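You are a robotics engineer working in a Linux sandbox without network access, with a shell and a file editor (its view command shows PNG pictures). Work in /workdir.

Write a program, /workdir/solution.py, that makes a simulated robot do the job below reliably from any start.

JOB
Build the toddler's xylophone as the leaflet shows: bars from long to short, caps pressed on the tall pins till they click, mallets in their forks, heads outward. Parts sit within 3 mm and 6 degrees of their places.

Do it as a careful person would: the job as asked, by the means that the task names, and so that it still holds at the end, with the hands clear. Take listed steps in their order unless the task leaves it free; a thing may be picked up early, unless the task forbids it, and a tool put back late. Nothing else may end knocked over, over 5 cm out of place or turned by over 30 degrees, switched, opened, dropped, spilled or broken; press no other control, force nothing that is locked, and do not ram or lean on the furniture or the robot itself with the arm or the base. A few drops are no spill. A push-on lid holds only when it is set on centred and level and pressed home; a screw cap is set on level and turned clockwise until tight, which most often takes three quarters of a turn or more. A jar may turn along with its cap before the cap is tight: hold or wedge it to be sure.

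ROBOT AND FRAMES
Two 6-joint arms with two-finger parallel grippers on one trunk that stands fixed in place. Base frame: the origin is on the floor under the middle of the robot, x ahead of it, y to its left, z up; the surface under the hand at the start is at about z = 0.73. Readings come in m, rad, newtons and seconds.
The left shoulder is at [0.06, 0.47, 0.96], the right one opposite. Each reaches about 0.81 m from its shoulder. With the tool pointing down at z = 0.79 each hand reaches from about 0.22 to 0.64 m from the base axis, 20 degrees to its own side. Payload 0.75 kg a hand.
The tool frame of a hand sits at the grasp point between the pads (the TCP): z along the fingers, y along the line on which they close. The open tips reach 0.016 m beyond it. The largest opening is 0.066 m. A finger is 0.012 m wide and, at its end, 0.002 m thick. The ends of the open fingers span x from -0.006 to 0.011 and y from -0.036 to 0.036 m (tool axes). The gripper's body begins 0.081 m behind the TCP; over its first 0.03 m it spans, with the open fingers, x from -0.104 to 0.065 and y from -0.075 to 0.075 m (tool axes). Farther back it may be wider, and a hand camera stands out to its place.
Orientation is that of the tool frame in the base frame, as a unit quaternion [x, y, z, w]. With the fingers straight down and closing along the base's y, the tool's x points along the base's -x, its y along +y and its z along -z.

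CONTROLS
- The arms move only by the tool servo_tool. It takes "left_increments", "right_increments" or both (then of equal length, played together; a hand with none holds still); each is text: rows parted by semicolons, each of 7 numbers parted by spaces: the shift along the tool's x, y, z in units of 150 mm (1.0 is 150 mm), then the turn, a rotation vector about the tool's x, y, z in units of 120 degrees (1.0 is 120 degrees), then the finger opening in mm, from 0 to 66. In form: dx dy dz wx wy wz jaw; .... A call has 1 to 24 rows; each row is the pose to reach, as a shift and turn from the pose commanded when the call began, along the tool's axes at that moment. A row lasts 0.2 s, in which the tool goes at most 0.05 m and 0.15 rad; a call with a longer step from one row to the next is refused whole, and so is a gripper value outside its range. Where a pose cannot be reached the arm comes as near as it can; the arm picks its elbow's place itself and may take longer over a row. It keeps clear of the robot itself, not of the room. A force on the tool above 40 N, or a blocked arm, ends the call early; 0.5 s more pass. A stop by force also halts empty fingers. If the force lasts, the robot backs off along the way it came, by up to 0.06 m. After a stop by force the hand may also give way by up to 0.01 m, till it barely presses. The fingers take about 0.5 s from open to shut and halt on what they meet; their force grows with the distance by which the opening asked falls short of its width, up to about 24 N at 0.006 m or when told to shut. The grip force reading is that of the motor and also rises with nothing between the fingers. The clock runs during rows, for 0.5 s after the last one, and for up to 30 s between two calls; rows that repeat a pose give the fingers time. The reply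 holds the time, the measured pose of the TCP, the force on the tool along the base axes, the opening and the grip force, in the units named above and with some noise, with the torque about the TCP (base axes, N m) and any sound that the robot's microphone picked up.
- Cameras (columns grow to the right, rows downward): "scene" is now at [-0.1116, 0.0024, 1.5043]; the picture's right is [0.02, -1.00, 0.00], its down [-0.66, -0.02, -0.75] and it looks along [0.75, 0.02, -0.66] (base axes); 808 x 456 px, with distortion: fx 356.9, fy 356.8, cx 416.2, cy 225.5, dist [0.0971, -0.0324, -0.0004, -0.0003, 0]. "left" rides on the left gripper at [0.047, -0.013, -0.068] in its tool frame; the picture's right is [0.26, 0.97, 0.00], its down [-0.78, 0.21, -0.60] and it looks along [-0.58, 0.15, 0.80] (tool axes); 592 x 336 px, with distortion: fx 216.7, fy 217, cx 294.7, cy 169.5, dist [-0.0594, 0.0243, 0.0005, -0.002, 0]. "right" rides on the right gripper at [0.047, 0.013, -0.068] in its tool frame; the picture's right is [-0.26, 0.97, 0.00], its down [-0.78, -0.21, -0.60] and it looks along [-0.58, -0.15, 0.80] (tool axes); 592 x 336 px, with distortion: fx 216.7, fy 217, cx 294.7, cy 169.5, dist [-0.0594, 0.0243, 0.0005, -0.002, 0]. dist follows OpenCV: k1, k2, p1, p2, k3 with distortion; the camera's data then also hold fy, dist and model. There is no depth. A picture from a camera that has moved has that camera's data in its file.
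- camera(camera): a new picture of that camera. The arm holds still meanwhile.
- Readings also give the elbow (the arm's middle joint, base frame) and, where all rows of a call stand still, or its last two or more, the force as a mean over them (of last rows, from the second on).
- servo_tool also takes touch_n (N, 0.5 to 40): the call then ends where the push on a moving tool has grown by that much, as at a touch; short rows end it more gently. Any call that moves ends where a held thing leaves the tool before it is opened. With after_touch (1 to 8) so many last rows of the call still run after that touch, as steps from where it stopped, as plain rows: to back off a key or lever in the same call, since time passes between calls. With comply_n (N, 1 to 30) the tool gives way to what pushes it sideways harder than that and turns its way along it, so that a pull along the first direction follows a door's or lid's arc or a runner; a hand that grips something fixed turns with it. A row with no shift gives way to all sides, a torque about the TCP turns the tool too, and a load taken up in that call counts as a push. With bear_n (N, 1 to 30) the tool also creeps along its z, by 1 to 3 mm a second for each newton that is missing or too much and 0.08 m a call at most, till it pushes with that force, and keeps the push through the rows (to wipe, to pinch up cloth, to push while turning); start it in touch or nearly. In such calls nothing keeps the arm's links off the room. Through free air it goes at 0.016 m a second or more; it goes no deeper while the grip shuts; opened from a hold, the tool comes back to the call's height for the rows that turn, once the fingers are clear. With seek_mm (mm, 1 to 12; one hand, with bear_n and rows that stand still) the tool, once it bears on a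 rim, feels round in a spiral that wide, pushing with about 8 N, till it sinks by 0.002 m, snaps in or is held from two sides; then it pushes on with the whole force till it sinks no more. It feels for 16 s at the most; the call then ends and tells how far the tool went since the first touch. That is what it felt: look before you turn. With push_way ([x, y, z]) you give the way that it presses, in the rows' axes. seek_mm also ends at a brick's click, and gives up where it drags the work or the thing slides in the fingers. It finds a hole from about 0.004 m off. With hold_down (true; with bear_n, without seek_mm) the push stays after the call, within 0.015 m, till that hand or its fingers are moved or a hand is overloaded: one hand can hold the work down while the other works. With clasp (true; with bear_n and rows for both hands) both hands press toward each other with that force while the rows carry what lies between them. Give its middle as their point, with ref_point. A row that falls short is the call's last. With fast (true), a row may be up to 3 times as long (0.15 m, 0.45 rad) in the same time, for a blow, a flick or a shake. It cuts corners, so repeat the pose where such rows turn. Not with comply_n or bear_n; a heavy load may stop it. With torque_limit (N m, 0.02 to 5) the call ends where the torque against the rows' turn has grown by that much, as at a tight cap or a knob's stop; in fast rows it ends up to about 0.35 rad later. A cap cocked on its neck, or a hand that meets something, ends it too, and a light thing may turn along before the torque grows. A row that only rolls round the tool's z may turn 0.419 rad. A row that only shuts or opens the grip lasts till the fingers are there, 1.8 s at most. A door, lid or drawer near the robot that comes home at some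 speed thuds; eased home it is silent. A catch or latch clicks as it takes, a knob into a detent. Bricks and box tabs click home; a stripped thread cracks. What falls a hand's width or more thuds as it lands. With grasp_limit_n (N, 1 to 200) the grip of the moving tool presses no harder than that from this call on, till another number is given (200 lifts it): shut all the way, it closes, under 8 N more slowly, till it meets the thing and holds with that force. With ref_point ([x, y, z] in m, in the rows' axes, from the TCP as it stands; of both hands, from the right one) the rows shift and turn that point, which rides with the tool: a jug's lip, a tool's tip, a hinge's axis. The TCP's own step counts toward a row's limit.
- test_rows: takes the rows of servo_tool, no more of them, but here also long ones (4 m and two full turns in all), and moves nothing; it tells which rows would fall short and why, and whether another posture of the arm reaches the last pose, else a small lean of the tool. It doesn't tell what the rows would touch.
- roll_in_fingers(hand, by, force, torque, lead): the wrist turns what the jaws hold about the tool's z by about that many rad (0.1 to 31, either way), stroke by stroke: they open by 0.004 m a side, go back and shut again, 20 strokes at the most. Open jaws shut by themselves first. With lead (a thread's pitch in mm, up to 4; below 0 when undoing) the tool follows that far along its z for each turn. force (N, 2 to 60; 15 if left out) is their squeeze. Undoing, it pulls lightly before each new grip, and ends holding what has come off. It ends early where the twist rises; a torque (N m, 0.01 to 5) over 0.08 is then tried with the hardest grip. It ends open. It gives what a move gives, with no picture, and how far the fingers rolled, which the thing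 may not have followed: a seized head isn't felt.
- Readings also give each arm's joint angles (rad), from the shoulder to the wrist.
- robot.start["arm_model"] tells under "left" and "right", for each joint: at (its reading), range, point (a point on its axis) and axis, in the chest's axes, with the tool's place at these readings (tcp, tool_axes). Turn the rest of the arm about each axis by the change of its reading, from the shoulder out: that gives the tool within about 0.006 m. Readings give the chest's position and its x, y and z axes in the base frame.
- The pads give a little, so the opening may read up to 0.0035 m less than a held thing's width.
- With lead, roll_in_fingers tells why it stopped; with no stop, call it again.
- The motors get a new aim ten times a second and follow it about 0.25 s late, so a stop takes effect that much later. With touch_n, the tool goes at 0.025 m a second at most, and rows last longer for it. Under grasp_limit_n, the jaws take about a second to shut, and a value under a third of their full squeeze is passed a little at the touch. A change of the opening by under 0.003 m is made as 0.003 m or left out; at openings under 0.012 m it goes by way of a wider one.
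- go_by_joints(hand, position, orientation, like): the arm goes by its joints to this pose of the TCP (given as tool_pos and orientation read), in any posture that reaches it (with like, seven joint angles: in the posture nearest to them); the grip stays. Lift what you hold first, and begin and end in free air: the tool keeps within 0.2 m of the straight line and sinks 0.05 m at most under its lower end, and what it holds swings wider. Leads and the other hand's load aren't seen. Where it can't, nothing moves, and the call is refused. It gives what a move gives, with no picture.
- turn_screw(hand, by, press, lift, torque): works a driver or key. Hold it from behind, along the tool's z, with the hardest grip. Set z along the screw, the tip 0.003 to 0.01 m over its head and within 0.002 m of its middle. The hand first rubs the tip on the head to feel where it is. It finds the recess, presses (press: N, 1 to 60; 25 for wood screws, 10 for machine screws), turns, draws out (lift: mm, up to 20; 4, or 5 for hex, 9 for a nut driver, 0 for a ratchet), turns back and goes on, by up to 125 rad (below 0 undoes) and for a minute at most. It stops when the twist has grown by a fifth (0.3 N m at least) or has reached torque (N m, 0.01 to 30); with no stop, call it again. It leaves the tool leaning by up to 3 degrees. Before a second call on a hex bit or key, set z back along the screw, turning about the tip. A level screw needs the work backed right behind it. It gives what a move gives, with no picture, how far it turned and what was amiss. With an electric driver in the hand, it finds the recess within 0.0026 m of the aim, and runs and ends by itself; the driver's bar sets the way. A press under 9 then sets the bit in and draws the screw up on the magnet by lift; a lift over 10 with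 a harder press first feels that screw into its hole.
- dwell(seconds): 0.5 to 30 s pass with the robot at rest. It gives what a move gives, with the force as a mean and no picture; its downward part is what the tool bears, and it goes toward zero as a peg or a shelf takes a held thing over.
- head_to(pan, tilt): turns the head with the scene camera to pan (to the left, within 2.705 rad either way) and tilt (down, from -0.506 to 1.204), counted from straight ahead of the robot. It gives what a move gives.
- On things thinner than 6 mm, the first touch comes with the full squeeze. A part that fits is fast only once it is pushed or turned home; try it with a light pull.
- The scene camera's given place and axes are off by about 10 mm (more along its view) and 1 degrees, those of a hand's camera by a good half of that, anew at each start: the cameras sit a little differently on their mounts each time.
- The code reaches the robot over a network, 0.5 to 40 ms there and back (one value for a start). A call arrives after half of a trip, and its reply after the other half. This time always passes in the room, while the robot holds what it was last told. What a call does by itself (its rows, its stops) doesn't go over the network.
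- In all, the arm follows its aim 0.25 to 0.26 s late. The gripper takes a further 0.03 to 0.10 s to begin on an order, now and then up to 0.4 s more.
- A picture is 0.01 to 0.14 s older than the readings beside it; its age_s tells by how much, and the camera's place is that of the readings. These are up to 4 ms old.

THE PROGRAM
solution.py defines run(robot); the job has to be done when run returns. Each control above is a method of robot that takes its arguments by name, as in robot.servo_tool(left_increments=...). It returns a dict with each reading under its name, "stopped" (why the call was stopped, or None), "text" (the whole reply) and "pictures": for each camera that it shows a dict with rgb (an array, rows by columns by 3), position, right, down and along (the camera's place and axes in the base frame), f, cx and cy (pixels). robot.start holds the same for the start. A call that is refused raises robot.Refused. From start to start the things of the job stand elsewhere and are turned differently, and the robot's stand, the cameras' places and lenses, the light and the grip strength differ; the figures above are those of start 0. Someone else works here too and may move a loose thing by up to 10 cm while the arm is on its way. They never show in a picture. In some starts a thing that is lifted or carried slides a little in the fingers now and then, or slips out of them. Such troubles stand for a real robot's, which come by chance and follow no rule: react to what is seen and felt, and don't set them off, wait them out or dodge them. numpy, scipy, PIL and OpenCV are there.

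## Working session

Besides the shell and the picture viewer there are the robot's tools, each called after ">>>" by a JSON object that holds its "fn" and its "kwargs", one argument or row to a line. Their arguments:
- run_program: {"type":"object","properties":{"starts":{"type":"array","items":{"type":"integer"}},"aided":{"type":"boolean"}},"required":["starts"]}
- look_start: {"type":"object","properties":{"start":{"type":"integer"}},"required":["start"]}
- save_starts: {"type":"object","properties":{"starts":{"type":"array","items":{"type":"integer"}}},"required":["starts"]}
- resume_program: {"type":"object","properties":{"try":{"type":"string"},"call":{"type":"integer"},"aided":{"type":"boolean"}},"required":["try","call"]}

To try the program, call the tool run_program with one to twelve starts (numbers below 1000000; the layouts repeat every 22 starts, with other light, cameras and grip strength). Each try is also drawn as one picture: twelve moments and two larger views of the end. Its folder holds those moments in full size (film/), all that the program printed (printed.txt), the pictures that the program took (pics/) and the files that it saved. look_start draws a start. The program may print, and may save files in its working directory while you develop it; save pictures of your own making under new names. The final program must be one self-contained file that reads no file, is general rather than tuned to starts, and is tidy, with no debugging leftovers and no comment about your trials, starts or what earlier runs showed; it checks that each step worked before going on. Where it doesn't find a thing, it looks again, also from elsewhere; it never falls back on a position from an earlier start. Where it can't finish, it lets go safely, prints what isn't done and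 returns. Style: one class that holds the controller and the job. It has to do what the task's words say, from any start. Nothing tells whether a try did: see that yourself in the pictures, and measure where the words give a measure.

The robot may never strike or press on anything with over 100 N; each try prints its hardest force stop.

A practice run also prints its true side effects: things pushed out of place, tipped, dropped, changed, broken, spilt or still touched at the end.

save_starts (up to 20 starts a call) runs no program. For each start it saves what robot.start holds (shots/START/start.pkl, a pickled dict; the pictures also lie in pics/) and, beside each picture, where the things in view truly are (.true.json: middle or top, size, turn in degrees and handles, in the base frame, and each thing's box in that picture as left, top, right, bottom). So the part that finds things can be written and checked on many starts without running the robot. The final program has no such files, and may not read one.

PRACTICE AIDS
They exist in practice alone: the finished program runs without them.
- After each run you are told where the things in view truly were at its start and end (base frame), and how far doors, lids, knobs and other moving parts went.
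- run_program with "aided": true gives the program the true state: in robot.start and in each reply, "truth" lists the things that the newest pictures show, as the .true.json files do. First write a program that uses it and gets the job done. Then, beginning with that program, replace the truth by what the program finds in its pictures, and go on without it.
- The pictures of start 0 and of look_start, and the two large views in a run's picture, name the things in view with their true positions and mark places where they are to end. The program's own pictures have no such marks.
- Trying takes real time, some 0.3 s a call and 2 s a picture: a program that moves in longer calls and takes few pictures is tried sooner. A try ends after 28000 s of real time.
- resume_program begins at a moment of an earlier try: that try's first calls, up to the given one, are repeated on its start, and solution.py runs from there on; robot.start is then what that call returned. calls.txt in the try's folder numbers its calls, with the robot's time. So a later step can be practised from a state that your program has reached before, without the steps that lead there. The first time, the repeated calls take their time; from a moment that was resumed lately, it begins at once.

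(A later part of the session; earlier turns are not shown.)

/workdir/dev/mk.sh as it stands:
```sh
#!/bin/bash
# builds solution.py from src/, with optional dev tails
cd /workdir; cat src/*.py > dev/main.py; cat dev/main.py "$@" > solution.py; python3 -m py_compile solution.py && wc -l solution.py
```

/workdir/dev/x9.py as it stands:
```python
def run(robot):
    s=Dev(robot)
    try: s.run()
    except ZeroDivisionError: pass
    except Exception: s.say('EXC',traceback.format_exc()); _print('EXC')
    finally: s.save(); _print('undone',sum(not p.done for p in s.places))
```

```bash
cd /workdir; cat src/g_job.py src/h_run.py
```

```text
    # ------------------------------------------------------------ taking and putting

    def make_room(self, hand):
        self.park(HANDS[1 - HANDS.index(hand)])

    def check_on(self, hand, part, slack):
        """Measures a part afresh that should be in the hand's sight. It may have been moved or be gone."""
        view, before = self.look(hand), self.where(part)
        moves = grid(np.linspace(-slack, slack, 15), np.linspace(-slack, slack, 15), (-3 * MM, 0, 3 * MM), (0, -3 * DEG, 3 * DEG))
        around = pose(about(EZ, moves[:, 3]) @ before[:3, :3], before[:3, 3] + moves[:, :3])
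        guess = best_placements([view], part.outline, around, blur=2)[0]
        guess[2, 3] = before[2, 3]
        fit = self.measure(view, part, guess, self.blockers(part), (6, 4, 3, 2, 1.5, 1.5))
        self.note("check", view, part, fit, before)
        part.seat, part.T = None, fit and fit.T
        if not fit:
            self.last_seen = before[:3, 3]
            self.find_parts([view])
        change = fit and to_twist(inv(before) @ fit.T)
        if not fit or length(change[:3]) > slack + 4 * MM or length(change[3:]) > 12 * DEG:
            raise Setback(f"the {part.name} isn't as it was")

    def peer_at(self, hand, part):
        """Takes a last look at a part right under the fingers. If their shadow dims its edges, its pose stays as it was."""
        view = self.look(hand)
        fit = fit_outline([view], part.outline, part.T, spread_in(part.T, (2, 2, 0.8), (0.7, 0.7, 2)), (4, 3, 2, 1.5, 1.5),
                          boxes=self.blockers(part))
        self.note("check", view, part, fit, part.T)
        if fit.share > 0.78 and fit.strain < 16:
            part.T = fit.T
        elif fit.share < 0.5 or part.kind != "cap":
            self.check_on(hand, part, 4 * MM)

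    def study(self, part):
        """Measures a loose part from right above it."""
        hand, T = self.overlook(part.T[:3, 3], np.random.uniform(-0.8, 0.8), 0.1)
        self.make_room(hand)
        self.jaw[hand] = 66 * MM
        self.travel(hand, T)
        self.check_on(hand, part, 15 * MM)

    def way_from(self, part, place):
        """The route of a loose part, with the grip in which it is taken."""
        lowest = sorted(corners_of(moved(part.T, part.boxes))[0], key=lambda corner: corner[2])[:4]
        part.T = shift(z=max(0, min(self.floor(corner) - corner[2] for corner in lowest))) @ part.T
        takes = {hand: self.takes(hand, part, part.T) for hand in HANDS}
        route = self.route(part, place, {hand: (part.grips, takes[hand][0]) for hand in HANDS})
        return route, route and inv(part.T) @ takes[route.hand][1][route.grip]

    def shove(self, part, hand, tool, way, end):
        """Pushes a loose part with the shut fingertips, from that pose of the tool along the way."""
        grip = inv(part.T) @ tool
        self.note("shove", part, hand, tool, way, end)
        self.make_room(hand)
        self.jaw[hand] = 0
        self.travel(hand, shift(z=0.035) @ tool @ shift(z=-0.02))
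        self.check_on(hand, part, 12 * MM)
        start = pose(tool[:3, :3], apply(part.T @ grip, TIP)) @ shift(*-TIP)
        hover = corners_of(moved(part.T, part.boxes))[..., 2].max() - apply(start, TIP)[2] + 8 * MM
        self.travel(hand, shift(z=hover + 8 * MM) @ start)
        self.land(hand, shift(z=hover) @ start, (TIP,), 1.5 * MM)
        part.T, part.shoves, self.last_seen = None, part.shoves + 1, end[:3, 3]
        self.mishaps.append(start)
        self.lower_to(hand, apply(start, TIP)[2] - 4 * MM, TIP)
        self.slide(hand, way + 6 * MM * unit(way), 4 * MM)
        self.rise(hand, 0.035)

    def pick(self, part, place):
        """Grips a loose part in a way that suits the place it is bound for. One that lies awkwardly is pushed first."""
        route, grip = self.way_from(part, place)
        if not route or route.cost > AWKWARD:
            self.study(part)
            route, grip = self.way_from(part, place)
        if not route or route.cost > AWKWARD + 3 * part.shoves:
            push = self.best_push(part)
            if push and (not route or push[0] < route.cost):
                return self.shove(part, *push[1:])
        if not route:
            raise Setback(f"no hand can take the {part.name} there")
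        T, hand, squared = part.T, route.hand, part.grips[route.grip]
        self.note("route", part, route, T @ grip)
        self.make_room(hand)
        self.jaw[hand] = min(width_in(part, grip) + JAW_SPARE, 66 * MM)
        self.travel(hand, shift(z=0.035) @ T @ grip @ shift(z=-0.03))
        self.check_on(hand, part, 12 * MM)
        hover = corners_of(moved(part.T, part.boxes))[..., 2].max() - apply(part.T @ grip, PAD)[2] + 10 * MM
        self.travel(hand, shift(z=hover + 8 * MM) @ part.T @ grip)
        for _ in range(3):
            self.land(hand, shift(z=hover) @ part.T @ grip, tolerance=1.2 * MM)
            self.peer_at(hand, part)
            if length((apply(self.tool(hand), PAD) - apply(part.T @ grip, PAD))[:2]) < 1.8 * MM:
                break
        short = self.lower_to(hand, apply(part.T @ grip, PAD)[2], step=2.5 * MM)
        if short > 3.5 * MM:
            raise Setback(f"the fingers don't get down round the {part.name}")
        self.set_jaw(hand, 0)
        off = (apply(inv(part.T @ grip) @ self.tool(hand), PAD) - PAD) * [1, 0, 1]
        part.in_hand = part.gripped = shift(*-off) @ inv(squared)
        self.held[hand], part.T = part, None
        part.width, part.widest, part.failures = width_in(part, squared), width_in(part, grip), 0
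        self.note("gripped", hand, part, short, off)
        self.check_grip(hand)
        self.rise(hand, 0.03)

    def check_grip(self, hand):
        """Makes sure by the opening that the part is between the fingers."""
        part = self.held[hand]
        if not part.width - 5 * MM < self.reading[hand + "_grip_width"] < part.widest + 3 * MM:
            self.last_seen = apply(self.tool(hand), PAD)
            self.let_go(hand)
            raise Setback(f"the {part.name} isn't in the grip")

    def let_go(self, hand):
        """Opens the fingers and lifts the hand off. Returns where the part was."""
        part = self.held[hand]
        T, self.held[hand], part.in_hand = self.tool(hand) @ part.in_hand, None, None
        self.set_jaw(hand, max(part.width, self.reading[hand + "_grip_width"]) + JAW_SPARE)
        self.rise(hand, 0.035)
        return T

    def fit_in_hand(self, view, part):
        """Fits a held part in a view whose pose is given in the tool's axes."""
        def fitted(start, reaches=(2, 1.5, 1.5, 1.5)):
            pitch = 1.5 if part.kind == "mallet" else 4
            return fit_outline([view], part.outline, start, spread_in(start, (3, 1.5, 3), (1.5, pitch, 1.5)), reaches)

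        def agreement(fit):
            return fit.count * fit.share

        if part.kind == "cap":
            # A cap seen end on shows little of its depth and lean, so these are kept near what they were at the grip.
            covariance = spread_in(SIGHT @ part.gripped[:3, :3], (2, 0.7, 1.2), (0.7, 1.4, 1))
            starts = pose(np.eye(3), grid((0, -1, 1, -2, 2), (0, -0.7, 0.7), [0]) @ SIGHT * MM) @ part.gripped
            return max((fit_outline([view], part.outline, part.gripped, covariance, (1.5, 1.5, 1.5), start) for start in starts),
                       key=lambda fit: fit.share - 0.008 * fit.strain)
        fit = fitted(part.in_hand)
        if fit.share < 0.85:
            fit = max(fit, fitted(part.in_hand, (5, 4, 3, 2, 1.5, 1.5)), key=agreement)
        if fit.share < 0.85:
            slips = grid(np.arange(-14, 15, 2) * MM, [0], np.arange(-14, 15, 2) * MM, np.arange(-30, 31, 3) * DEG)
            around = pose(about(EY, slips[:, 3]), PAD + slips[:, :3]) @ shift(*-PAD) @ part.in_hand
            slipped = fitted(best_placements([view], part.outline, around, blur=1.5)[0], (3, 2, 1.5, 1.5))
            if slipped.share > max(0.65, fit.share + 0.1):
                fit = max(fit, slipped, key=agreement)
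        return fit

    def inspect(self, hand, over_frame=True):
        """Measures how the part sits in the fingers, and where the hand is over the frame."""
        self.check_grip(hand)
        part, view = self.held[hand], self.look(hand)
        own = SimpleNamespace(**{**vars(view), "T": self.camera_mount(hand)})
        fit = self.fit_in_hand(own, part)
        self.note("held", own, part, fit)
        if fit.share < 0.5 or fit.count < 15:
            if over_frame:
                raise Setback(f"the {part.name} can't be made out in the fingers")
            return
        before, part.in_hand = part.in_hand, fit.T
        if part.kind == "cap" and cap_upset(own, fit.T):
            part.gripped, part.in_hand = part.gripped @ UPSIDE_DOWN, fit.T @ UPSIDE_DOWN
        if length(to_twist(inv(before) @ part.in_hand)[3:]) > 10 * DEG:
            raise Setback(f"the {part.name} sits otherwise in the fingers than it did")
        self.doubt[self.FRAME_STATE, self.FRAME_STATE] += np.diag([0.3 * MM, 0.3 * MM, 0.05 * DEG]) ** 2
        if over_frame and not self.sight_frame(view):
            self.rise(hand, 0.035)
            self.find_frame(hand)
            raise Setback("the frame isn't where it was")

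    def misfit(self, hand, seat):
        """How far the held part's marks are from where the seat has them, and by what angle it leans."""
        part = self.held[hand]
        T, goal = self.tool(hand) @ part.in_hand, self.frame() @ seat
        axis = 0 if part.kind == "mallet" else 2
        return apply(T, part.marks) - apply(goal, part.marks), np.arccos(min(1, T[:3, axis] @ goal[:3, axis]))

    def line_up(self, hand, seat, hover, tolerance):
        """Brings the held part to that height right above its seat."""
        part = self.held[hand]

        def goal():
            return shift(z=hover) @ self.frame() @ seat @ inv(part.in_hand)

        self.travel(hand, shift(z=0.014) @ goal())
        self.inspect(hand)
        for attempt in range(5):
            if leeway(self.joints_for(hand, goal())) < -0.03:
                raise Setback(f"the {part.name} doesn't reach its place in this grip")
            self.land(hand, goal(), apply(part.in_hand, part.marks), 0.7 * tolerance)
            self.inspect(hand)
            miss, lean = self.misfit(hand, seat)
            self.note("lined", miss, lean)
            if length(miss[:, :2]).max() < tolerance * (1 + 0.15 * attempt) and lean < 4 * DEG:
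                return
        raise Setback(f"the {part.name} can't be lined up")

    def put_aside(self, hand, T):
        """Sets the held part down on the table."""
        part = self.held[hand]
        self.travel(hand, shift(z=0.025) @ T @ inv(part.in_hand))
        if part.failures < PATIENCE:
            self.inspect(hand, over_frame=False)
        self.land(hand, shift(z=8 * MM) @ T @ inv(part.in_hand))
        if self.lower_to(hand, T[2, 3] - MM, part.in_hand[:3, 3]) > 12 * MM:
            raise Setback(f"the {part.name} doesn't get down to the table")
        there = self.let_go(hand)
        part.T = pose(T[:3, :3], np.r_[there[:2, 3], T[2, 3]])

    def put_bar(self, hand, place, seat):
        part = self.held[hand]
        self.line_up(hand, seat, TALL_PIN - RAIL_TOP + 4 * MM, 0.7 * MM)
        middle = part.in_hand[:3, 3]
        self.lower_to(hand, seat[2, 3] + 11 * MM, middle)
        self.inspect(hand)
        miss, lean = self.misfit(hand, seat)
        self.note("lined", miss, lean)
        if length(miss[:, :2]).max() > 2.2 * MM or miss[:, 2].max() > SHORT_PIN - RAIL_TOP - 1.5 * MM:
            raise Setback(f"the {part.name} doesn't go over its pins")
        self.lower_to(hand, seat[2, 3], part.in_hand[:3, 3], 2.5 * MM)

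    def put_cap(self, hand, place, seat):
        part, on_tip = self.held[hand], TALL_PIN + CAP_HEIGHT / 2
        for _ in range(4):
            self.line_up(hand, seat, on_tip + 2 * MM - CAP_SEAT, 0.6 * MM)
            middle = part.in_hand[:3, 3]
            self.slide(hand, EZ * (on_tip - 5.5 * MM - apply(self.tool(hand), middle)[2]))
            miss = self.misfit(hand, seat)[0][0]
            self.note("entered", miss * 1000)
            if miss[2] < on_tip - 2.5 * MM - CAP_SEAT and length(miss[:2]) < 1.6 * MM:
                self.lower_to(hand, CAP_SEAT + 2 * MM, middle)
                return self.press(hand, place, (12, 18, 24, 30))
        raise Setback("the cap doesn't find its pin")

    def put_mallet(self, hand, place, seat):
        """The forks don't guide a mallet along its handle, so it is set in anew if it has drifted that way."""
        aim = seat
        for attempt in range(3):
            if attempt:
                self.rise(hand, 0.025)
            self.line_up(hand, aim, 18 * MM, 1.0 * MM)
            self.lower_to(hand, seat[2, 3] + 1.5 * MM, self.held[hand].in_hand[:3, 3])
            self.inspect(hand)
            miss, lean = self.misfit(hand, seat)
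            self.note("lined", miss, lean)
            drift = miss.mean(0) @ self.frame()[:3, 1]
            if abs(drift) < (1.3 + 0.3 * attempt) * MM:
                break
            aim = shift(y=-0.7 * drift) @ aim

    def deliver(self, hand, place):
        """Takes the held part to its place or, if this grip won't do for that, to a rest on the table."""
        part = self.held[hand]
        route = self.route(part, place, {hand: (inv(part.in_hand)[None], np.zeros(1))}, 50 * (part.failures >= PATIENCE))
        if route:
            self.note("route", part, route, route.T @ inv(part.in_hand))
        if not route or (route.final and part.failures > PATIENCE):
            return self.put_aside(hand, self.any_rest(hand))
        if not route.final:
            return self.put_aside(hand, route.T)
        seat = inv(self.frame()) @ route.T
        {"bar": self.put_bar, "cap": self.put_cap, "mallet": self.put_mallet}[part.kind](hand, place, seat)
        part.seat, place.part = seat, part
        self.let_go(hand)
        view = self.look(hand)
        self.sight_frame(view)
        self.verify(view, place)

    def press_home(self, place):
        """Presses a cap that sits on its pin with the shut fingertips."""
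        part, best = place.part, {}
        for hand in HANDS:
            costs, tools = self.holds(hand, part, self.where(part), part.grips, True, self.surroundings(part))
            best[hand] = costs.min(), tools[costs.argmin()][:3, :3]
        hand = min(HANDS, key=lambda hand: best[hand][0])

        def over(height):
            return pose(best[hand][1], self.where(part)[:3, 3] + (CAP_HEIGHT / 2 + height) * EZ) @ shift(*-TIP)

        self.make_room(hand)
        self.jaw[hand] = 0
        self.travel(hand, over(0.025))
        for tolerance in (np.inf, 0.8 * MM):
            if not self.sight_frame(self.look(hand)):
                self.find_frame(hand)
                raise Setback("the frame isn't where it was")
            self.land(hand, over(8 * MM), (TIP,), tolerance)
        self.lower_to(hand, apply(over(MM), TIP)[2], TIP)
        self.press(hand, place, (18, 26, 32, 37))
        self.rise(hand, 0.035)

    def verify(self, view, place):
        """Looks if a part sits in its place. Returns its pose as the view shows it, or None."""
        part, T = place.part, self.where(place.part)
        fit = fit_outline([view], part.outline, T, spread_in(T, (2, 2, 1), (0.7, 0.7, 2)), (5, 3, 2, 1.5, 1.5), boxes=self.blockers(part))
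        marks = apply(inv(self.frame()) @ fit.T, part.marks)
        misses = min((abs(ends - apply(place.seat, part.marks)) for ends in (marks, marks[::-1])), key=np.max)
        self.note("verify", view, part, fit, misses)
        seated = fit.share > 0.6 and length(misses[:, :2]).max() < 2.5 * MM and misses[:, 2].max() < 3.5 * MM
        place.done = place.clicked if part.kind == "cap" else seated
        if seated and part.kind == "bar" and length(view.T[:3, 3] - T[:3, 3]) < 0.16:
            part.seat = inv(self.frame()) @ flat(*fit.T[:2, 3], BAR_SEAT, heading(fit.T))
        return fit.T if fit.share > 0.6 else None

    # ------------------------------------------------------------ the job

    def part_for(self, place):
        """The loose part for a place: of like parts one that lies there, or the leftmost, as the places are filled from the left."""
        like = [part for part in self.parts if part.kind == place.kind and part.index in (None, place.index) and part.seat is None]
        if self.last_seen is not None:
            self.search(lambda: all(part.T is not None for part in like), self.last_seen, all_over=False)
        self.last_seen = None
        self.search(lambda: any(part.T is not None for part in like))
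        loose, seat = [part for part in like if part.T is not None], (self.frame() @ place.seat)[:3, 3]
        if not loose:
            raise Setback(f"{place.name} can't be found")
        return max(loose, key=lambda part: (length(part.T[:3, 3] - seat) < 0.04, part.T[1, 3]))

    def look_closer(self, place):
        """Verifies a place from right above it."""
        hand, T = self.overlook(self.where(place.part)[:3, 3], np.random.uniform(-0.8, 0.8), 0.12)
        self.make_room(hand)
        self.jaw[hand] = 66 * MM
        view = self.look_from(hand, T)
        if not self.sight_frame(view):
            view = self.find_frame(hand)
        return self.verify(view, place)

    def mend(self, place):
        """Takes a second look at a part that doesn't seem to be home, and presses it home or counts it as loose."""
        part, seen = place.part, self.look_closer(place)
        capped = part.kind == "bar" and any(other.kind == "cap" and other.index == place.index and other.part for other in self.places)
        if place.done or capped:
            return
        if part.kind == "cap" and seen is not None and length((seen - self.where(part))[:2, 3]) < 2.5 * MM:
            return self.press_home(place)
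        self.last_seen = self.where(part)[:3, 3]
        part.T, part.seat, place.part = seen, None, None

    def recover(self):
        """Gets the hands off what they may touch, and sees what they still hold."""
        for hand in HANDS:
            self.mishaps.append(self.tool(hand))
            with suppress(Setback):
                if self.held[hand]:
                    self.held[hand].failures += 1
                    self.check_grip(hand)
                if self.tool(hand)[2, 3] < 0.08:
                    self.rise(hand, 0.03)

    def empty_hands(self):
        """Puts down what the hands hold."""
        for hand in HANDS:
            for _ in range(3):
                if self.held[hand]:
                    self.held[hand].failures = PATIENCE
                    try:
                        self.put_aside(hand, self.any_rest(hand))
                    except Setback:
                        self.recover()
            if self.held[hand]:
                with suppress(Setback):
                    self.let_go(hand)

    def fill(self, place):
        """Works at a place step by step, each step from the state that the last one left."""
        self.mishaps = []
        for _ in range(30):
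            hand = next((hand for hand in HANDS if self.held[hand]), None)
            try:
                if hand:
                    self.deliver(hand, place)
                elif place.part:
                    self.mend(place)
                else:
                    self.pick(self.part_for(place), place)
            except (Setback, ValueError) as setback:
                print(f"{place.name}: {setback}")
                self.recover()
            if place.done:
                return
        self.empty_hands()

    def review(self):
        """Looks the xylophone over, each half with the nearer hand's camera, and closer at what seems amiss."""
        for hand in HANDS:
            self.jaw[hand] = 66 * MM
            view = self.find_frame(hand)
            done = [place for place in self.places if place.done and SIDE[hand] * place.seat[1, 3] > 0]
            for place in done:
                self.verify(view, place)
            for place in done:
                if not place.done:
                    self.look_closer(place)

    def build(self):
        self.survey()
        due = []
        for kind in ("bar", "cap", "mallet"):
            due += [place for place in self.places if place.kind == kind]
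            for _ in range(3):
                for place in due:
                    if not place.done and (place.kind != "cap" or self.places[place.index].done):
                        self.fill(place)
                with suppress(Setback):
                    self.review()
                if all(place.done for place in due):
                    break

    def run(self):
        try:
            self.build()
        except Setback as setback:
            print(f"Giving up: {setback}")
        finally:
            self.empty_hands()
            for hand in HANDS:
                with suppress(Setback):
                    self.park(hand)
        undone = [place.name for place in self.places if not place.done]
        print("Not done: " + ", ".join(undone) if undone else "The xylophone is built.")


def run(robot):
    XylophoneBuilder(robot).run()
```

```bash
cd /workdir; rm -rf src_v24; cp -r src src_v24; dev/mk.sh dev/dev.py dev/x9.py; df -h /workdir | tail -1
```

```text
2033 solution.py
/dev/vda        252G  5.0G   77G   7% /
```

>>> {"fn": "run_program", "kwargs": {
  "starts": [36,37,40,32,31,38,41,45,46,48,50,54]
}}

```text
start 36: the program ran to its end; ended at 1744 s after 839 calls; force stops 0; side effects: none; picture: runs/024_start36/film.png
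truly, at the start (base frame, m): xylophone frame middle [0.521, -0.035, 0.766], turned -90.0 degrees; red tone bar middle [0.439, -0.448, 0.744], turned -23.0 degrees; orange tone bar middle [0.496, 0.24, 0.744], turned -173.0 degrees; yellow tone bar middle [0.366, 0.187, 0.742], turned 153.0 degrees; green tone bar middle [0.564, -0.379, 0.744], turned 174.0 degrees; teal tone bar middle [0.595, -0.27, 0.744], turned -88.0 degrees; blue tone bar middle [0.592, 0.226, 0.744], turned -148.0 degrees; purple tone bar middle [0.672, -0.469, 0.744], turned -179.0 degrees; pink tone bar middle [0.742, 0.254, 0.735], turned -175.0 degrees; xylophone mallet middle [0.676, 0.062, 0.755], turned 90.0 degrees; xylophone mallet middle [0.675, -0.133, 0.755], turned -90.0 degrees; pin cap middle [0.469, 0.376, 0.746], turned 60.0 degrees; pin cap middle [0.469, -0.304, 0.746], turned -57.0 degrees; pin cap middle [0.697, 0.352, 0.746], turned 169.0 degrees; pin cap middle [0.52, -0.31, 0.746], turned -37.0 degrees; pin cap middle [0.431, 0.293, 0.746], turned 158.0 degrees
truly, at the end (base frame, m): xylophone frame middle [0.52, -0.036, 0.766], turned -90.0 degrees; red tone bar middle [0.548, 0.118, 0.778], turned -89.0 degrees; orange tone bar middle [0.549, 0.074, 0.778], turned -90.0 degrees; yellow tone bar middle [0.548, 0.029, 0.778], turned -90.0 degrees; green tone bar middle [0.548, -0.015, 0.778], turned 90.0 degrees; teal tone bar middle [0.549, -0.059, 0.778], turned -90.0 degrees; blue tone bar middle [0.55, -0.102, 0.778], turned -90.0 degrees; purple tone bar middle [0.55, -0.146, 0.778], turned -90.0 degrees; pink tone bar middle [0.55, -0.19, 0.778], turned -90.0 degrees; xylophone mallet middle [0.441, 0.062, 0.769], turned 90.0 degrees; xylophone mallet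 middle [0.441, -0.135, 0.769], turned -90.0 degrees; pin cap middle [0.593, 0.118, 0.792], turned -157.0 degrees; pin cap middle [0.583, -0.102, 0.792], turned 33.0 degrees; pin cap middle [0.59, 0.074, 0.792], turned -176.0 degrees; pin cap middle [0.581, -0.146, 0.792], turned 55.0 degrees; pin cap middle [0.588, 0.03, 0.792], turned 38.0 degrees
undone 0

start 37: the program ran to its end; ended at 1056 s after 626 calls; force stops 0; side effects: none; picture: runs/024_start37/film.png
truly, at the start (base frame, m): xylophone frame middle [0.521, 0.015, 0.766], turned -90.0 degrees; red tone bar middle [0.595, -0.276, 0.744], turned -88.0 degrees; orange tone bar middle [0.595, 0.25, 0.744], turned -93.0 degrees; yellow tone bar middle [0.648, 0.445, 0.744], turned 57.0 degrees; green tone bar middle [0.595, -0.332, 0.744], turned -91.0 degrees; teal tone bar middle [0.595, -0.22, 0.744], turned -88.0 degrees; blue tone bar middle [0.729, 0.352, 0.743], turned -94.0 degrees; purple tone bar middle [0.517, -0.444, 0.744], turned -88.0 degrees; pink tone bar middle [0.517, 0.382, 0.744], turned 25.0 degrees; xylophone mallet middle [0.676, 0.113, 0.755], turned 90.0 degrees; xylophone mallet middle [0.676, -0.083, 0.755], turned -90.0 degrees; pin cap middle [0.683, 0.289, 0.746], turned 61.0 degrees; pin cap middle [0.604, -0.472, 0.737], turned 59.0 degrees; pin cap middle [0.709, 0.255, 0.746], turned -172.0 degrees; pin cap middle [0.719, -0.269, 0.746], turned -12.0 degrees; pin cap middle [0.384, 0.091, 0.746], turned -73.0 degrees
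truly, at the end (base frame, m): xylophone frame middle [0.521, 0.015, 0.766], turned -90.0 degrees; red tone bar middle [0.551, 0.168, 0.778], turned -91.0 degrees; orange tone bar middle [0.55, 0.125, 0.778], turned -90.0 degrees; yellow tone bar middle [0.55, 0.08, 0.778], turned 90.0 degrees; green tone bar middle [0.549, 0.037, 0.778], turned -91.0 degrees; teal tone bar middle [0.55, -0.008, 0.778], turned -90.0 degrees; blue tone bar middle [0.55, -0.052, 0.778], turned 90.0 degrees; purple tone bar middle [0.549, -0.096, 0.778], turned 90.0 degrees; pink tone bar middle [0.55, -0.14, 0.778], turned -91.0 degrees; xylophone mallet middle [0.442, 0.112, 0.769], turned 90.0 degrees; xylophone mallet middle [0.442, -0.083, 0.769], turned -90.0 degrees; pin cap middle [0.592, 0.124, 0.792], turned 92.0 degrees; pin cap middle [0.581, -0.139, 0.792], turned 74.0 degrees; pin cap middle [0.59, 0.08, 0.792], turned 158.0 degrees; pin cap middle [0.586, -0.008, 0.792], turned -8.0 degrees; pin cap middle [0.588, 0.036, 0.792], turned -96.0 degrees
undone 0

start 40: the program ran to its end; ended at 1074 s after 626 calls; force stops 0; side effects: none; picture: runs/024_start40/film.png
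truly, at the start (base frame, m): xylophone frame middle [0.521, -0.035, 0.766], turned -90.0 degrees; red tone bar middle [0.58, -0.328, 0.744], turned 95.0 degrees; orange tone bar middle [0.571, 0.246, 0.744], turned -97.0 degrees; yellow tone bar middle [0.589, 0.422, 0.744], turned 128.0 degrees; green tone bar middle [0.532, -0.514, 0.735], turned 87.0 degrees; teal tone bar middle [0.716, -0.343, 0.744], turned 179.0 degrees; blue tone bar middle [0.623, 0.195, 0.744], turned -94.0 degrees; purple tone bar middle [0.502, -0.406, 0.744], turned 51.0 degrees; pink tone bar middle [0.391, 0.325, 0.744], turned -140.0 degrees; xylophone mallet middle [0.676, 0.062, 0.755], turned 90.0 degrees; xylophone mallet middle [0.675, -0.133, 0.755], turned -90.0 degrees; pin cap middle [0.466, 0.366, 0.746], turned -44.0 degrees; pin cap middle [0.59, -0.446, 0.746], turned 133.0 degrees; pin cap middle [0.707, 0.256, 0.746], turned -130.0 degrees; pin cap middle [0.658, -0.469, 0.746], turned -51.0 degrees; pin cap middle [0.382, 0.131, 0.746], turned -112.0 degrees
truly, at the end (base frame, m): xylophone frame middle [0.521, -0.035, 0.766], turned -90.0 degrees; red tone bar middle [0.55, 0.118, 0.778], turned -90.0 degrees; orange tone bar middle [0.549, 0.074, 0.778], turned -90.0 degrees; yellow tone bar middle [0.549, 0.03, 0.778], turned 90.0 degrees; green tone bar middle [0.55, -0.014, 0.778], turned -90.0 degrees; teal tone bar middle [0.55, -0.058, 0.778], turned 90.0 degrees; blue tone bar middle [0.549, -0.102, 0.778], turned -91.0 degrees; purple tone bar middle [0.55, -0.146, 0.778], turned -90.0 degrees; pink tone bar middle [0.549, -0.19, 0.778], turned 90.0 degrees; xylophone mallet middle [0.441, 0.064, 0.769], turned 90.0 degrees; xylophone mallet middle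 [0.441, -0.134, 0.769], turned -90.0 degrees; pin cap middle [0.594, 0.119, 0.792], turned 46.0 degrees; pin cap middle [0.582, -0.145, 0.792], turned 43.0 degrees; pin cap middle [0.589, 0.031, 0.792], turned -132.0 degrees; pin cap middle [0.581, -0.189, 0.792], turned -22.0 degrees; pin cap middle [0.588, -0.013, 0.792], turned -126.0 degrees
undone 0

start 32: the program ran to its end; ended at 1259 s after 741 calls; force stops 0; side effects: none; picture: runs/024_start32/film.png
truly, at the start (base frame, m): xylophone frame middle [0.521, -0.035, 0.766], turned -90.0 degrees; red tone bar middle [0.595, -0.326, 0.744], turned -88.0 degrees; orange tone bar middle [0.381, 0.247, 0.744], turned 8.0 degrees; yellow tone bar middle [0.62, 0.382, 0.744], turned -69.0 degrees; green tone bar middle [0.373, -0.244, 0.742], turned 9.0 degrees; teal tone bar middle [0.414, -0.391, 0.744], turned 55.0 degrees; blue tone bar middle [0.595, 0.256, 0.744], turned 101.0 degrees; purple tone bar middle [0.546, -0.509, 0.741], turned 80.0 degrees; pink tone bar middle [0.49, 0.402, 0.744], turned -179.0 degrees; xylophone mallet middle [0.676, 0.062, 0.755], turned 90.0 degrees; xylophone mallet middle [0.675, -0.133, 0.755], turned -90.0 degrees; pin cap middle [0.369, 0.149, 0.737], turned -96.0 degrees; pin cap middle [0.707, -0.29, 0.746], turned 35.0 degrees; pin cap middle [0.382, 0.101, 0.746], turned 94.0 degrees; pin cap middle [0.496, -0.402, 0.746], turned -169.0 degrees; pin cap middle [0.734, 0.253, 0.737], turned -72.0 degrees
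truly, at the end (base frame, m): xylophone frame middle [0.521, -0.035, 0.766], turned -90.0 degrees; red tone bar middle [0.549, 0.119, 0.778], turned -90.0 degrees; orange tone bar middle [0.549, 0.074, 0.778], turned 90.0 degrees; yellow tone bar middle [0.549, 0.03, 0.778], turned -91.0 degrees; green tone bar middle [0.55, -0.014, 0.778], turned -90.0 degrees; teal tone bar middle [0.55, -0.057, 0.778], turned 90.0 degrees; blue tone bar middle [0.549, -0.102, 0.778], turned 90.0 degrees; purple tone bar middle [0.549, -0.146, 0.778], turned -90.0 degrees; pink tone bar middle [0.551, -0.19, 0.778], turned 90.0 degrees; xylophone mallet middle [0.441, 0.063, 0.769], turned 90.0 degrees; xylophone mallet middle [0.442, -0.134, 0.769], turned -90.0 degrees; pin cap middle [0.589, 0.031, 0.792], turned 45.0 degrees; pin cap middle [0.586, -0.057, 0.792], turned 23.0 degrees; pin cap middle [0.588, -0.013, 0.792], turned 92.0 degrees; pin cap middle [0.582, -0.145, 0.792], turned -120.0 degrees; pin cap middle [0.591, 0.075, 0.792], turned -82.0 degrees
undone 0

start 31: the program ran to its end; ended at 1165 s after 677 calls; force stops 0; side effects: none; picture: runs/024_start31/film.png
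truly, at the start (base frame, m): xylophone frame middle [0.521, 0.015, 0.766], turned -90.0 degrees; red tone bar middle [0.445, -0.366, 0.744], turned 136.0 degrees; orange tone bar middle [0.595, 0.25, 0.744], turned -93.0 degrees; yellow tone bar middle [0.672, 0.446, 0.744], turned 68.0 degrees; green tone bar middle [0.595, -0.332, 0.744], turned -91.0 degrees; teal tone bar middle [0.595, -0.22, 0.744], turned -88.0 degrees; blue tone bar middle [0.427, 0.357, 0.744], turned -3.0 degrees; purple tone bar middle [0.602, -0.412, 0.744], turned -107.0 degrees; pink tone bar middle [0.542, 0.348, 0.744], turned 38.0 degrees; xylophone mallet middle [0.676, 0.112, 0.755], turned 90.0 degrees; xylophone mallet middle [0.676, -0.083, 0.755], turned -90.0 degrees; pin cap middle [0.386, 0.271, 0.746], turned -8.0 degrees; pin cap middle [0.706, -0.23, 0.746], turned 170.0 degrees; pin cap middle [0.68, 0.341, 0.746], turned 0.0 degrees; pin cap middle [0.697, -0.265, 0.746], turned -98.0 degrees; pin cap middle [0.575, 0.462, 0.746], turned 30.0 degrees
truly, at the end (base frame, m): xylophone frame middle [0.521, 0.015, 0.766], turned -90.0 degrees; red tone bar middle [0.55, 0.168, 0.778], turned -90.0 degrees; orange tone bar middle [0.549, 0.125, 0.778], turned -90.0 degrees; yellow tone bar middle [0.55, 0.08, 0.778], turned 90.0 degrees; green tone bar middle [0.55, 0.037, 0.778], turned -90.0 degrees; teal tone bar middle [0.55, -0.008, 0.778], turned -90.0 degrees; blue tone bar middle [0.55, -0.052, 0.778], turned 89.0 degrees; purple tone bar middle [0.551, -0.096, 0.778], turned -90.0 degrees; pink tone bar middle [0.55, -0.139, 0.778], turned 90.0 degrees; xylophone mallet middle [0.442, 0.113, 0.769], turned 90.0 degrees; xylophone mallet middle [0.441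, -0.084, 0.769], turned -90.0 degrees; pin cap middle [0.588, 0.037, 0.792], turned -89.0 degrees; pin cap middle [0.584, -0.051, 0.792], turned -135.0 degrees; pin cap middle [0.589, 0.081, 0.792], turned -58.0 degrees; pin cap middle [0.582, -0.095, 0.792], turned -115.0 degrees; pin cap middle [0.594, 0.169, 0.792], turned -128.0 degrees
undone 0

start 38: the program ran to its end; ended at 1108 s after 648 calls; force stops 0; side effects: none; picture: runs/024_start38/film.png
truly, at the start (base frame, m): xylophone frame middle [0.521, 0.015, 0.766], turned -90.0 degrees; red tone bar middle [0.478, -0.386, 0.744], turned 178.0 degrees; orange tone bar middle [0.595, 0.25, 0.744], turned -93.0 degrees; yellow tone bar middle [0.6, 0.462, 0.744], turned -167.0 degrees; green tone bar middle [0.679, -0.378, 0.744], turned -99.0 degrees; teal tone bar middle [0.551, -0.275, 0.744], turned 11.0 degrees; blue tone bar middle [0.678, 0.407, 0.744], turned -173.0 degrees; purple tone bar middle [0.539, -0.428, 0.744], turned -177.0 degrees; pink tone bar middle [0.454, 0.444, 0.744], turned -112.0 degrees; xylophone mallet middle [0.676, 0.112, 0.755], turned 90.0 degrees; xylophone mallet middle [0.676, -0.083, 0.755], turned -90.0 degrees; pin cap middle [0.588, 0.294, 0.746], turned 60.0 degrees; pin cap middle [0.383, -0.275, 0.746], turned 159.0 degrees; pin cap middle [0.366, 0.05, 0.737], turned 159.0 degrees; pin cap middle [0.367, -0.198, 0.737], turned -167.0 degrees; pin cap middle [0.682, 0.307, 0.746], turned 1.0 degrees
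truly, at the end (base frame, m): xylophone frame middle [0.521, 0.015, 0.766], turned -90.0 degrees; red tone bar middle [0.549, 0.168, 0.778], turned -90.0 degrees; orange tone bar middle [0.55, 0.124, 0.778], turned -90.0 degrees; yellow tone bar middle [0.551, 0.08, 0.778], turned 90.0 degrees; green tone bar middle [0.549, 0.037, 0.778], turned 90.0 degrees; teal tone bar middle [0.549, -0.008, 0.778], turned -90.0 degrees; blue tone bar middle [0.55, -0.052, 0.778], turned 90.0 degrees; purple tone bar middle [0.55, -0.096, 0.778], turned 90.0 degrees; pink tone bar middle [0.55, -0.14, 0.778], turned 89.0 degrees; xylophone mallet middle [0.442, 0.112, 0.769], turned 90.0 degrees; xylophone mallet middle [0.442, -0.084, 0.769], turned -90.0 degrees; pin cap middle [0.591, 0.125, 0.792], turned 26.0 degrees; pin cap middle [0.582, -0.095, 0.792], turned -94.0 degrees; pin cap middle [0.588, 0.037, 0.792], turned 120.0 degrees; pin cap middle [0.586, -0.007, 0.792], turned -110.0 degrees; pin cap middle [0.594, 0.169, 0.792], turned 30.0 degrees
undone 0

start 41: the program ran to its end; ended at 947 s after 577 calls; force stops 0; side effects: none; picture: runs/024_start41/film.png
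truly, at the start (base frame, m): xylophone frame middle [0.521, 0.015, 0.766], turned -90.0 degrees; red tone bar middle [0.595, -0.276, 0.744], turned -88.0 degrees; orange tone bar middle [0.595, 0.25, 0.744], turned -93.0 degrees; yellow tone bar middle [0.409, 0.339, 0.744], turned 85.0 degrees; green tone bar middle [0.595, -0.332, 0.744], turned -91.0 degrees; teal tone bar middle [0.595, -0.22, 0.744], turned -88.0 degrees; blue tone bar middle [0.646, 0.426, 0.744], turned -139.0 degrees; purple tone bar middle [0.464, -0.4, 0.744], turned 77.0 degrees; pink tone bar middle [0.595, 0.306, 0.744], turned -91.0 degrees; xylophone mallet middle [0.676, 0.112, 0.755], turned 90.0 degrees; xylophone mallet middle [0.676, -0.083, 0.755], turned -90.0 degrees; pin cap middle [0.558, 0.407, 0.746], turned -103.0 degrees; pin cap middle [0.419, -0.318, 0.746], turned -137.0 degrees; pin cap middle [0.504, 0.295, 0.746], turned 179.0 degrees; pin cap middle [0.732, -0.287, 0.737], turned -135.0 degrees; pin cap middle [0.694, 0.348, 0.746], turned 87.0 degrees
truly, at the end (base frame, m): xylophone frame middle [0.52, 0.015, 0.766], turned -90.0 degrees; red tone bar middle [0.55, 0.168, 0.778], turned -90.0 degrees; orange tone bar middle [0.548, 0.125, 0.778], turned -89.0 degrees; yellow tone bar middle [0.548, 0.081, 0.778], turned -90.0 degrees; green tone bar middle [0.549, 0.036, 0.778], turned -90.0 degrees; teal tone bar middle [0.55, -0.007, 0.778], turned -90.0 degrees; blue tone bar middle [0.55, -0.051, 0.778], turned -90.0 degrees; purple tone bar middle [0.55, -0.095, 0.778], turned -90.0 degrees; pink tone bar middle [0.549, -0.14, 0.778], turned -90.0 degrees; xylophone mallet middle [0.441, 0.112, 0.769], turned 90.0 degrees; xylophone mallet middle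 [0.441, -0.084, 0.769], turned -90.0 degrees; pin cap middle [0.593, 0.169, 0.792], turned 137.0 degrees; pin cap middle [0.581, -0.095, 0.792], turned -90.0 degrees; pin cap middle [0.587, 0.037, 0.792], turned 105.0 degrees; pin cap middle [0.583, -0.051, 0.792], turned -117.0 degrees; pin cap middle [0.588, 0.081, 0.792], turned 72.0 degrees
undone 0

start 45: the program ran to its end; ended at 1119 s after 653 calls; force stops 0; side effects: none; picture: runs/024_start45/film.png
truly, at the start (base frame, m): xylophone frame middle [0.521, -0.035, 0.766], turned -90.0 degrees; red tone bar middle [0.731, -0.337, 0.743], turned -30.0 degrees; orange tone bar middle [0.595, 0.2, 0.744], turned -93.0 degrees; yellow tone bar middle [0.552, 0.362, 0.744], turned 176.0 degrees; green tone bar middle [0.461, -0.377, 0.744], turned -77.0 degrees; teal tone bar middle [0.595, -0.27, 0.744], turned -88.0 degrees; blue tone bar middle [0.421, 0.349, 0.744], turned 99.0 degrees; purple tone bar middle [0.621, -0.513, 0.742], turned -167.0 degrees; pink tone bar middle [0.668, 0.266, 0.744], turned -95.0 degrees; xylophone mallet middle [0.676, 0.062, 0.755], turned 90.0 degrees; xylophone mallet middle [0.675, -0.133, 0.755], turned -90.0 degrees; pin cap middle [0.415, -0.248, 0.746], turned -154.0 degrees; pin cap middle [0.4, 0.239, 0.746], turned 152.0 degrees; pin cap middle [0.505, -0.302, 0.746], turned 16.0 degrees; pin cap middle [0.474, 0.176, 0.746], turned 128.0 degrees; pin cap middle [0.366, -0.38, 0.737], turned -77.0 degrees
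truly, at the end (base frame, m): xylophone frame middle [0.52, -0.035, 0.766], turned -90.0 degrees; red tone bar middle [0.549, 0.118, 0.778], turned -90.0 degrees; orange tone bar middle [0.548, 0.075, 0.778], turned -90.0 degrees; yellow tone bar middle [0.548, 0.032, 0.778], turned 90.0 degrees; green tone bar middle [0.548, -0.014, 0.778], turned 90.0 degrees; teal tone bar middle [0.55, -0.057, 0.778], turned -90.0 degrees; blue tone bar middle [0.55, -0.102, 0.778], turned 90.0 degrees; purple tone bar middle [0.548, -0.146, 0.778], turned -90.0 degrees; pink tone bar middle [0.55, -0.19, 0.778], turned -90.0 degrees; xylophone mallet middle [0.441, 0.063, 0.769], turned 90.0 degrees; xylophone mallet middle [0.441, -0.134, 0.769], turned -90.0 degrees; pin cap middle [0.593, 0.119, 0.792], turned -22.0 degrees; pin cap middle [0.585, -0.057, 0.792], turned 146.0 degrees; pin cap middle [0.591, 0.075, 0.792], turned 79.0 degrees; pin cap middle [0.581, -0.145, 0.792], turned -133.0 degrees; pin cap middle [0.588, 0.031, 0.792], turned -173.0 degrees
undone 0

start 46: the program ran to its end; ended at 1139 s after 662 calls; force stops 0; side effects: none; picture: runs/024_start46/film.png
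truly, at the start (base frame, m): xylophone frame middle [0.536, 0.015, 0.766], turned -89.0 degrees; red tone bar middle [0.595, -0.276, 0.744], turned -88.0 degrees; orange tone bar middle [0.595, 0.25, 0.744], turned -93.0 degrees; yellow tone bar middle [0.643, 0.408, 0.744], turned -86.0 degrees; green tone bar middle [0.595, -0.332, 0.744], turned -91.0 degrees; teal tone bar middle [0.595, -0.22, 0.744], turned -88.0 degrees; blue tone bar middle [0.641, 0.356, 0.744], turned -81.0 degrees; purple tone bar middle [0.578, -0.426, 0.744], turned -18.0 degrees; pink tone bar middle [0.459, 0.424, 0.744], turned -127.0 degrees; xylophone mallet middle [0.676, 0.113, 0.755], turned 90.0 degrees; xylophone mallet middle [0.676, -0.083, 0.755], turned -90.0 degrees; pin cap middle [0.733, 0.299, 0.737], turned 6.0 degrees; pin cap middle [0.463, -0.368, 0.746], turned -60.0 degrees; pin cap middle [0.506, 0.357, 0.746], turned -168.0 degrees; pin cap middle [0.476, -0.228, 0.746], turned 35.0 degrees; pin cap middle [0.395, 0.048, 0.746], turned 115.0 degrees
truly, at the end (base frame, m): xylophone frame middle [0.536, 0.015, 0.766], turned -89.0 degrees; red tone bar middle [0.562, 0.169, 0.778], turned -90.0 degrees; orange tone bar middle [0.564, 0.125, 0.778], turned -90.0 degrees; yellow tone bar middle [0.563, 0.081, 0.778], turned -90.0 degrees; green tone bar middle [0.563, 0.038, 0.778], turned -89.0 degrees; teal tone bar middle [0.564, -0.008, 0.778], turned -89.0 degrees; blue tone bar middle [0.566, -0.052, 0.778], turned 91.0 degrees; purple tone bar middle [0.566, -0.095, 0.778], turned -89.0 degrees; pink tone bar middle [0.567, -0.14, 0.778], turned 91.0 degrees; xylophone mallet middle [0.456, 0.111, 0.769], turned 91.0 degrees; xylophone mallet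 middle [0.458, -0.085, 0.769], turned -89.0 degrees; pin cap middle [0.603, 0.082, 0.792], turned 4.0 degrees; pin cap middle [0.598, -0.094, 0.792], turned -2.0 degrees; pin cap middle [0.605, 0.126, 0.792], turned -81.0 degrees; pin cap middle [0.601, -0.006, 0.792], turned 84.0 degrees; pin cap middle [0.603, 0.038, 0.792], turned 171.0 degrees
undone 0

start 48: the program ran to its end; ended at 1286 s after 773 calls; force stops 0; side effects: none; picture: runs/024_start48/film.png
truly, at the start (base frame, m): xylophone frame middle [0.521, -0.035, 0.766], turned -90.0 degrees; red tone bar middle [0.595, -0.326, 0.744], turned -88.0 degrees; orange tone bar middle [0.595, 0.2, 0.744], turned -93.0 degrees; yellow tone bar middle [0.714, 0.272, 0.744], turned -169.0 degrees; green tone bar middle [0.584, -0.425, 0.744], turned -48.0 degrees; teal tone bar middle [0.548, -0.515, 0.735], turned 87.0 degrees; blue tone bar middle [0.577, 0.42, 0.744], turned -91.0 degrees; purple tone bar middle [0.451, -0.453, 0.744], turned -107.0 degrees; pink tone bar middle [0.427, 0.246, 0.744], turned 117.0 degrees; xylophone mallet middle [0.676, 0.062, 0.755], turned 90.0 degrees; xylophone mallet middle [0.675, -0.133, 0.755], turned -90.0 degrees; pin cap middle [0.456, 0.32, 0.746], turned -161.0 degrees; pin cap middle [0.651, -0.277, 0.746], turned -178.0 degrees; pin cap middle [0.366, 0.124, 0.737], turned -39.0 degrees; pin cap middle [0.687, -0.454, 0.746], turned -161.0 degrees; pin cap middle [0.493, 0.355, 0.746], turned 71.0 degrees
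truly, at the end (base frame, m): xylophone frame middle [0.521, -0.035, 0.766], turned -90.0 degrees; red tone bar middle [0.549, 0.118, 0.778], turned -90.0 degrees; orange tone bar middle [0.55, 0.075, 0.778], turned -91.0 degrees; yellow tone bar middle [0.548, 0.031, 0.778], turned -90.0 degrees; green tone bar middle [0.55, -0.014, 0.778], turned -90.0 degrees; teal tone bar middle [0.549, -0.058, 0.778], turned -90.0 degrees; blue tone bar middle [0.55, -0.102, 0.778], turned 90.0 degrees; purple tone bar middle [0.55, -0.146, 0.778], turned 90.0 degrees; pink tone bar middle [0.549, -0.189, 0.778], turned 90.0 degrees; xylophone mallet middle [0.441, 0.061, 0.769], turned 90.0 degrees; xylophone mallet middle [0.441, -0.133, 0.769], turned -90.0 degrees; pin cap middle [0.589, 0.031, 0.792], turned 94.0 degrees; pin cap middle [0.585, -0.057, 0.792], turned -159.0 degrees; pin cap middle [0.588, -0.013, 0.792], turned 101.0 degrees; pin cap middle [0.581, -0.189, 0.792], turned -148.0 degrees; pin cap middle [0.593, 0.119, 0.792], turned 139.0 degrees
undone 0

start 50: the program ran to its end; ended at 1038 s after 646 calls; force stops 0; side effects: none; picture: runs/024_start50/film.png
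truly, at the start (base frame, m): xylophone frame middle [0.521, -0.035, 0.766], turned -90.0 degrees; red tone bar middle [0.595, -0.326, 0.744], turned -88.0 degrees; orange tone bar middle [0.595, 0.2, 0.744], turned -93.0 degrees; yellow tone bar middle [0.676, 0.369, 0.744], turned 76.0 degrees; green tone bar middle [0.477, -0.461, 0.744], turned 20.0 degrees; teal tone bar middle [0.595, -0.27, 0.744], turned -88.0 degrees; blue tone bar middle [0.385, 0.304, 0.744], turned 72.0 degrees; purple tone bar middle [0.599, -0.419, 0.744], turned -95.0 degrees; pink tone bar middle [0.366, 0.228, 0.743], turned -106.0 degrees; xylophone mallet middle [0.676, 0.063, 0.755], turned 90.0 degrees; xylophone mallet middle [0.676, -0.133, 0.755], turned -90.0 degrees; pin cap middle [0.471, 0.342, 0.746], turned 56.0 degrees; pin cap middle [0.441, -0.244, 0.746], turned 164.0 degrees; pin cap middle [0.526, 0.331, 0.746], turned 84.0 degrees; pin cap middle [0.625, -0.525, 0.737], turned -107.0 degrees; pin cap middle [0.462, 0.388, 0.746], turned 111.0 degrees
truly, at the end (base frame, m): xylophone frame middle [0.521, -0.035, 0.766], turned -90.0 degrees; red tone bar middle [0.55, 0.119, 0.778], turned -90.0 degrees; orange tone bar middle [0.549, 0.074, 0.778], turned -90.0 degrees; yellow tone bar middle [0.549, 0.031, 0.778], turned 90.0 degrees; green tone bar middle [0.548, -0.014, 0.778], turned 90.0 degrees; teal tone bar middle [0.55, -0.057, 0.778], turned -92.0 degrees; blue tone bar middle [0.55, -0.101, 0.778], turned -89.0 degrees; purple tone bar middle [0.55, -0.145, 0.778], turned -90.0 degrees; pink tone bar middle [0.55, -0.189, 0.778], turned 90.0 degrees; xylophone mallet middle [0.442, 0.063, 0.769], turned 90.0 degrees; xylophone mallet middle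 [0.441, -0.134, 0.769], turned -90.0 degrees; pin cap middle [0.589, 0.031, 0.792], turned -108.0 degrees; pin cap middle [0.586, -0.057, 0.792], turned 88.0 degrees; pin cap middle [0.588, -0.013, 0.792], turned 32.0 degrees; pin cap middle [0.581, -0.189, 0.792], turned 81.0 degrees; pin cap middle [0.591, 0.075, 0.792], turned 20.0 degrees
undone 0

start 54: the program ran to its end; ended at 1361 s after 749 calls; force stops 0; side effects: none; picture: runs/024_start54/film.png
truly, at the start (base frame, m): xylophone frame middle [0.521, -0.035, 0.766], turned -90.0 degrees; red tone bar middle [0.595, -0.326, 0.744], turned -88.0 degrees; orange tone bar middle [0.381, 0.247, 0.744], turned 8.0 degrees; yellow tone bar middle [0.62, 0.382, 0.744], turned -69.0 degrees; green tone bar middle [0.373, -0.244, 0.742], turned 9.0 degrees; teal tone bar middle [0.414, -0.391, 0.744], turned 55.0 degrees; blue tone bar middle [0.595, 0.256, 0.744], turned 101.0 degrees; purple tone bar middle [0.546, -0.509, 0.741], turned 80.0 degrees; pink tone bar middle [0.49, 0.402, 0.744], turned -179.0 degrees; xylophone mallet middle [0.676, 0.062, 0.755], turned 90.0 degrees; xylophone mallet middle [0.675, -0.133, 0.755], turned -90.0 degrees; pin cap middle [0.369, 0.149, 0.737], turned -96.0 degrees; pin cap middle [0.707, -0.29, 0.746], turned 35.0 degrees; pin cap middle [0.382, 0.101, 0.746], turned 94.0 degrees; pin cap middle [0.496, -0.402, 0.746], turned -169.0 degrees; pin cap middle [0.734, 0.253, 0.737], turned -72.0 degrees
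truly, at the end (base frame, m): xylophone frame middle [0.521, -0.035, 0.766], turned -90.0 degrees; red tone bar middle [0.549, 0.118, 0.778], turned -90.0 degrees; orange tone bar middle [0.549, 0.074, 0.778], turned -90.0 degrees; yellow tone bar middle [0.548, 0.03, 0.778], turned -90.0 degrees; green tone bar middle [0.548, -0.014, 0.778], turned -90.0 degrees; teal tone bar middle [0.55, -0.057, 0.778], turned -91.0 degrees; blue tone bar middle [0.55, -0.102, 0.778], turned 90.0 degrees; purple tone bar middle [0.55, -0.145, 0.778], turned 90.0 degrees; pink tone bar middle [0.55, -0.19, 0.778], turned 90.0 degrees; xylophone mallet middle [0.584, 0.049, 0.781], turned 178.0 degrees; xylophone mallet middle [0.675, -0.133, 0.755], turned -90.0 degrees; pin cap middle [0.589, 0.031, 0.792], turned -126.0 degrees; pin cap middle [0.585, -0.057, 0.792], turned 73.0 degrees; pin cap middle [0.588, -0.013, 0.792], turned 83.0 degrees; pin cap middle [0.582, -0.145, 0.792], turned -123.0 degrees; pin cap middle [0.591, 0.075, 0.792], turned -130.0 degrees
undone 2
```

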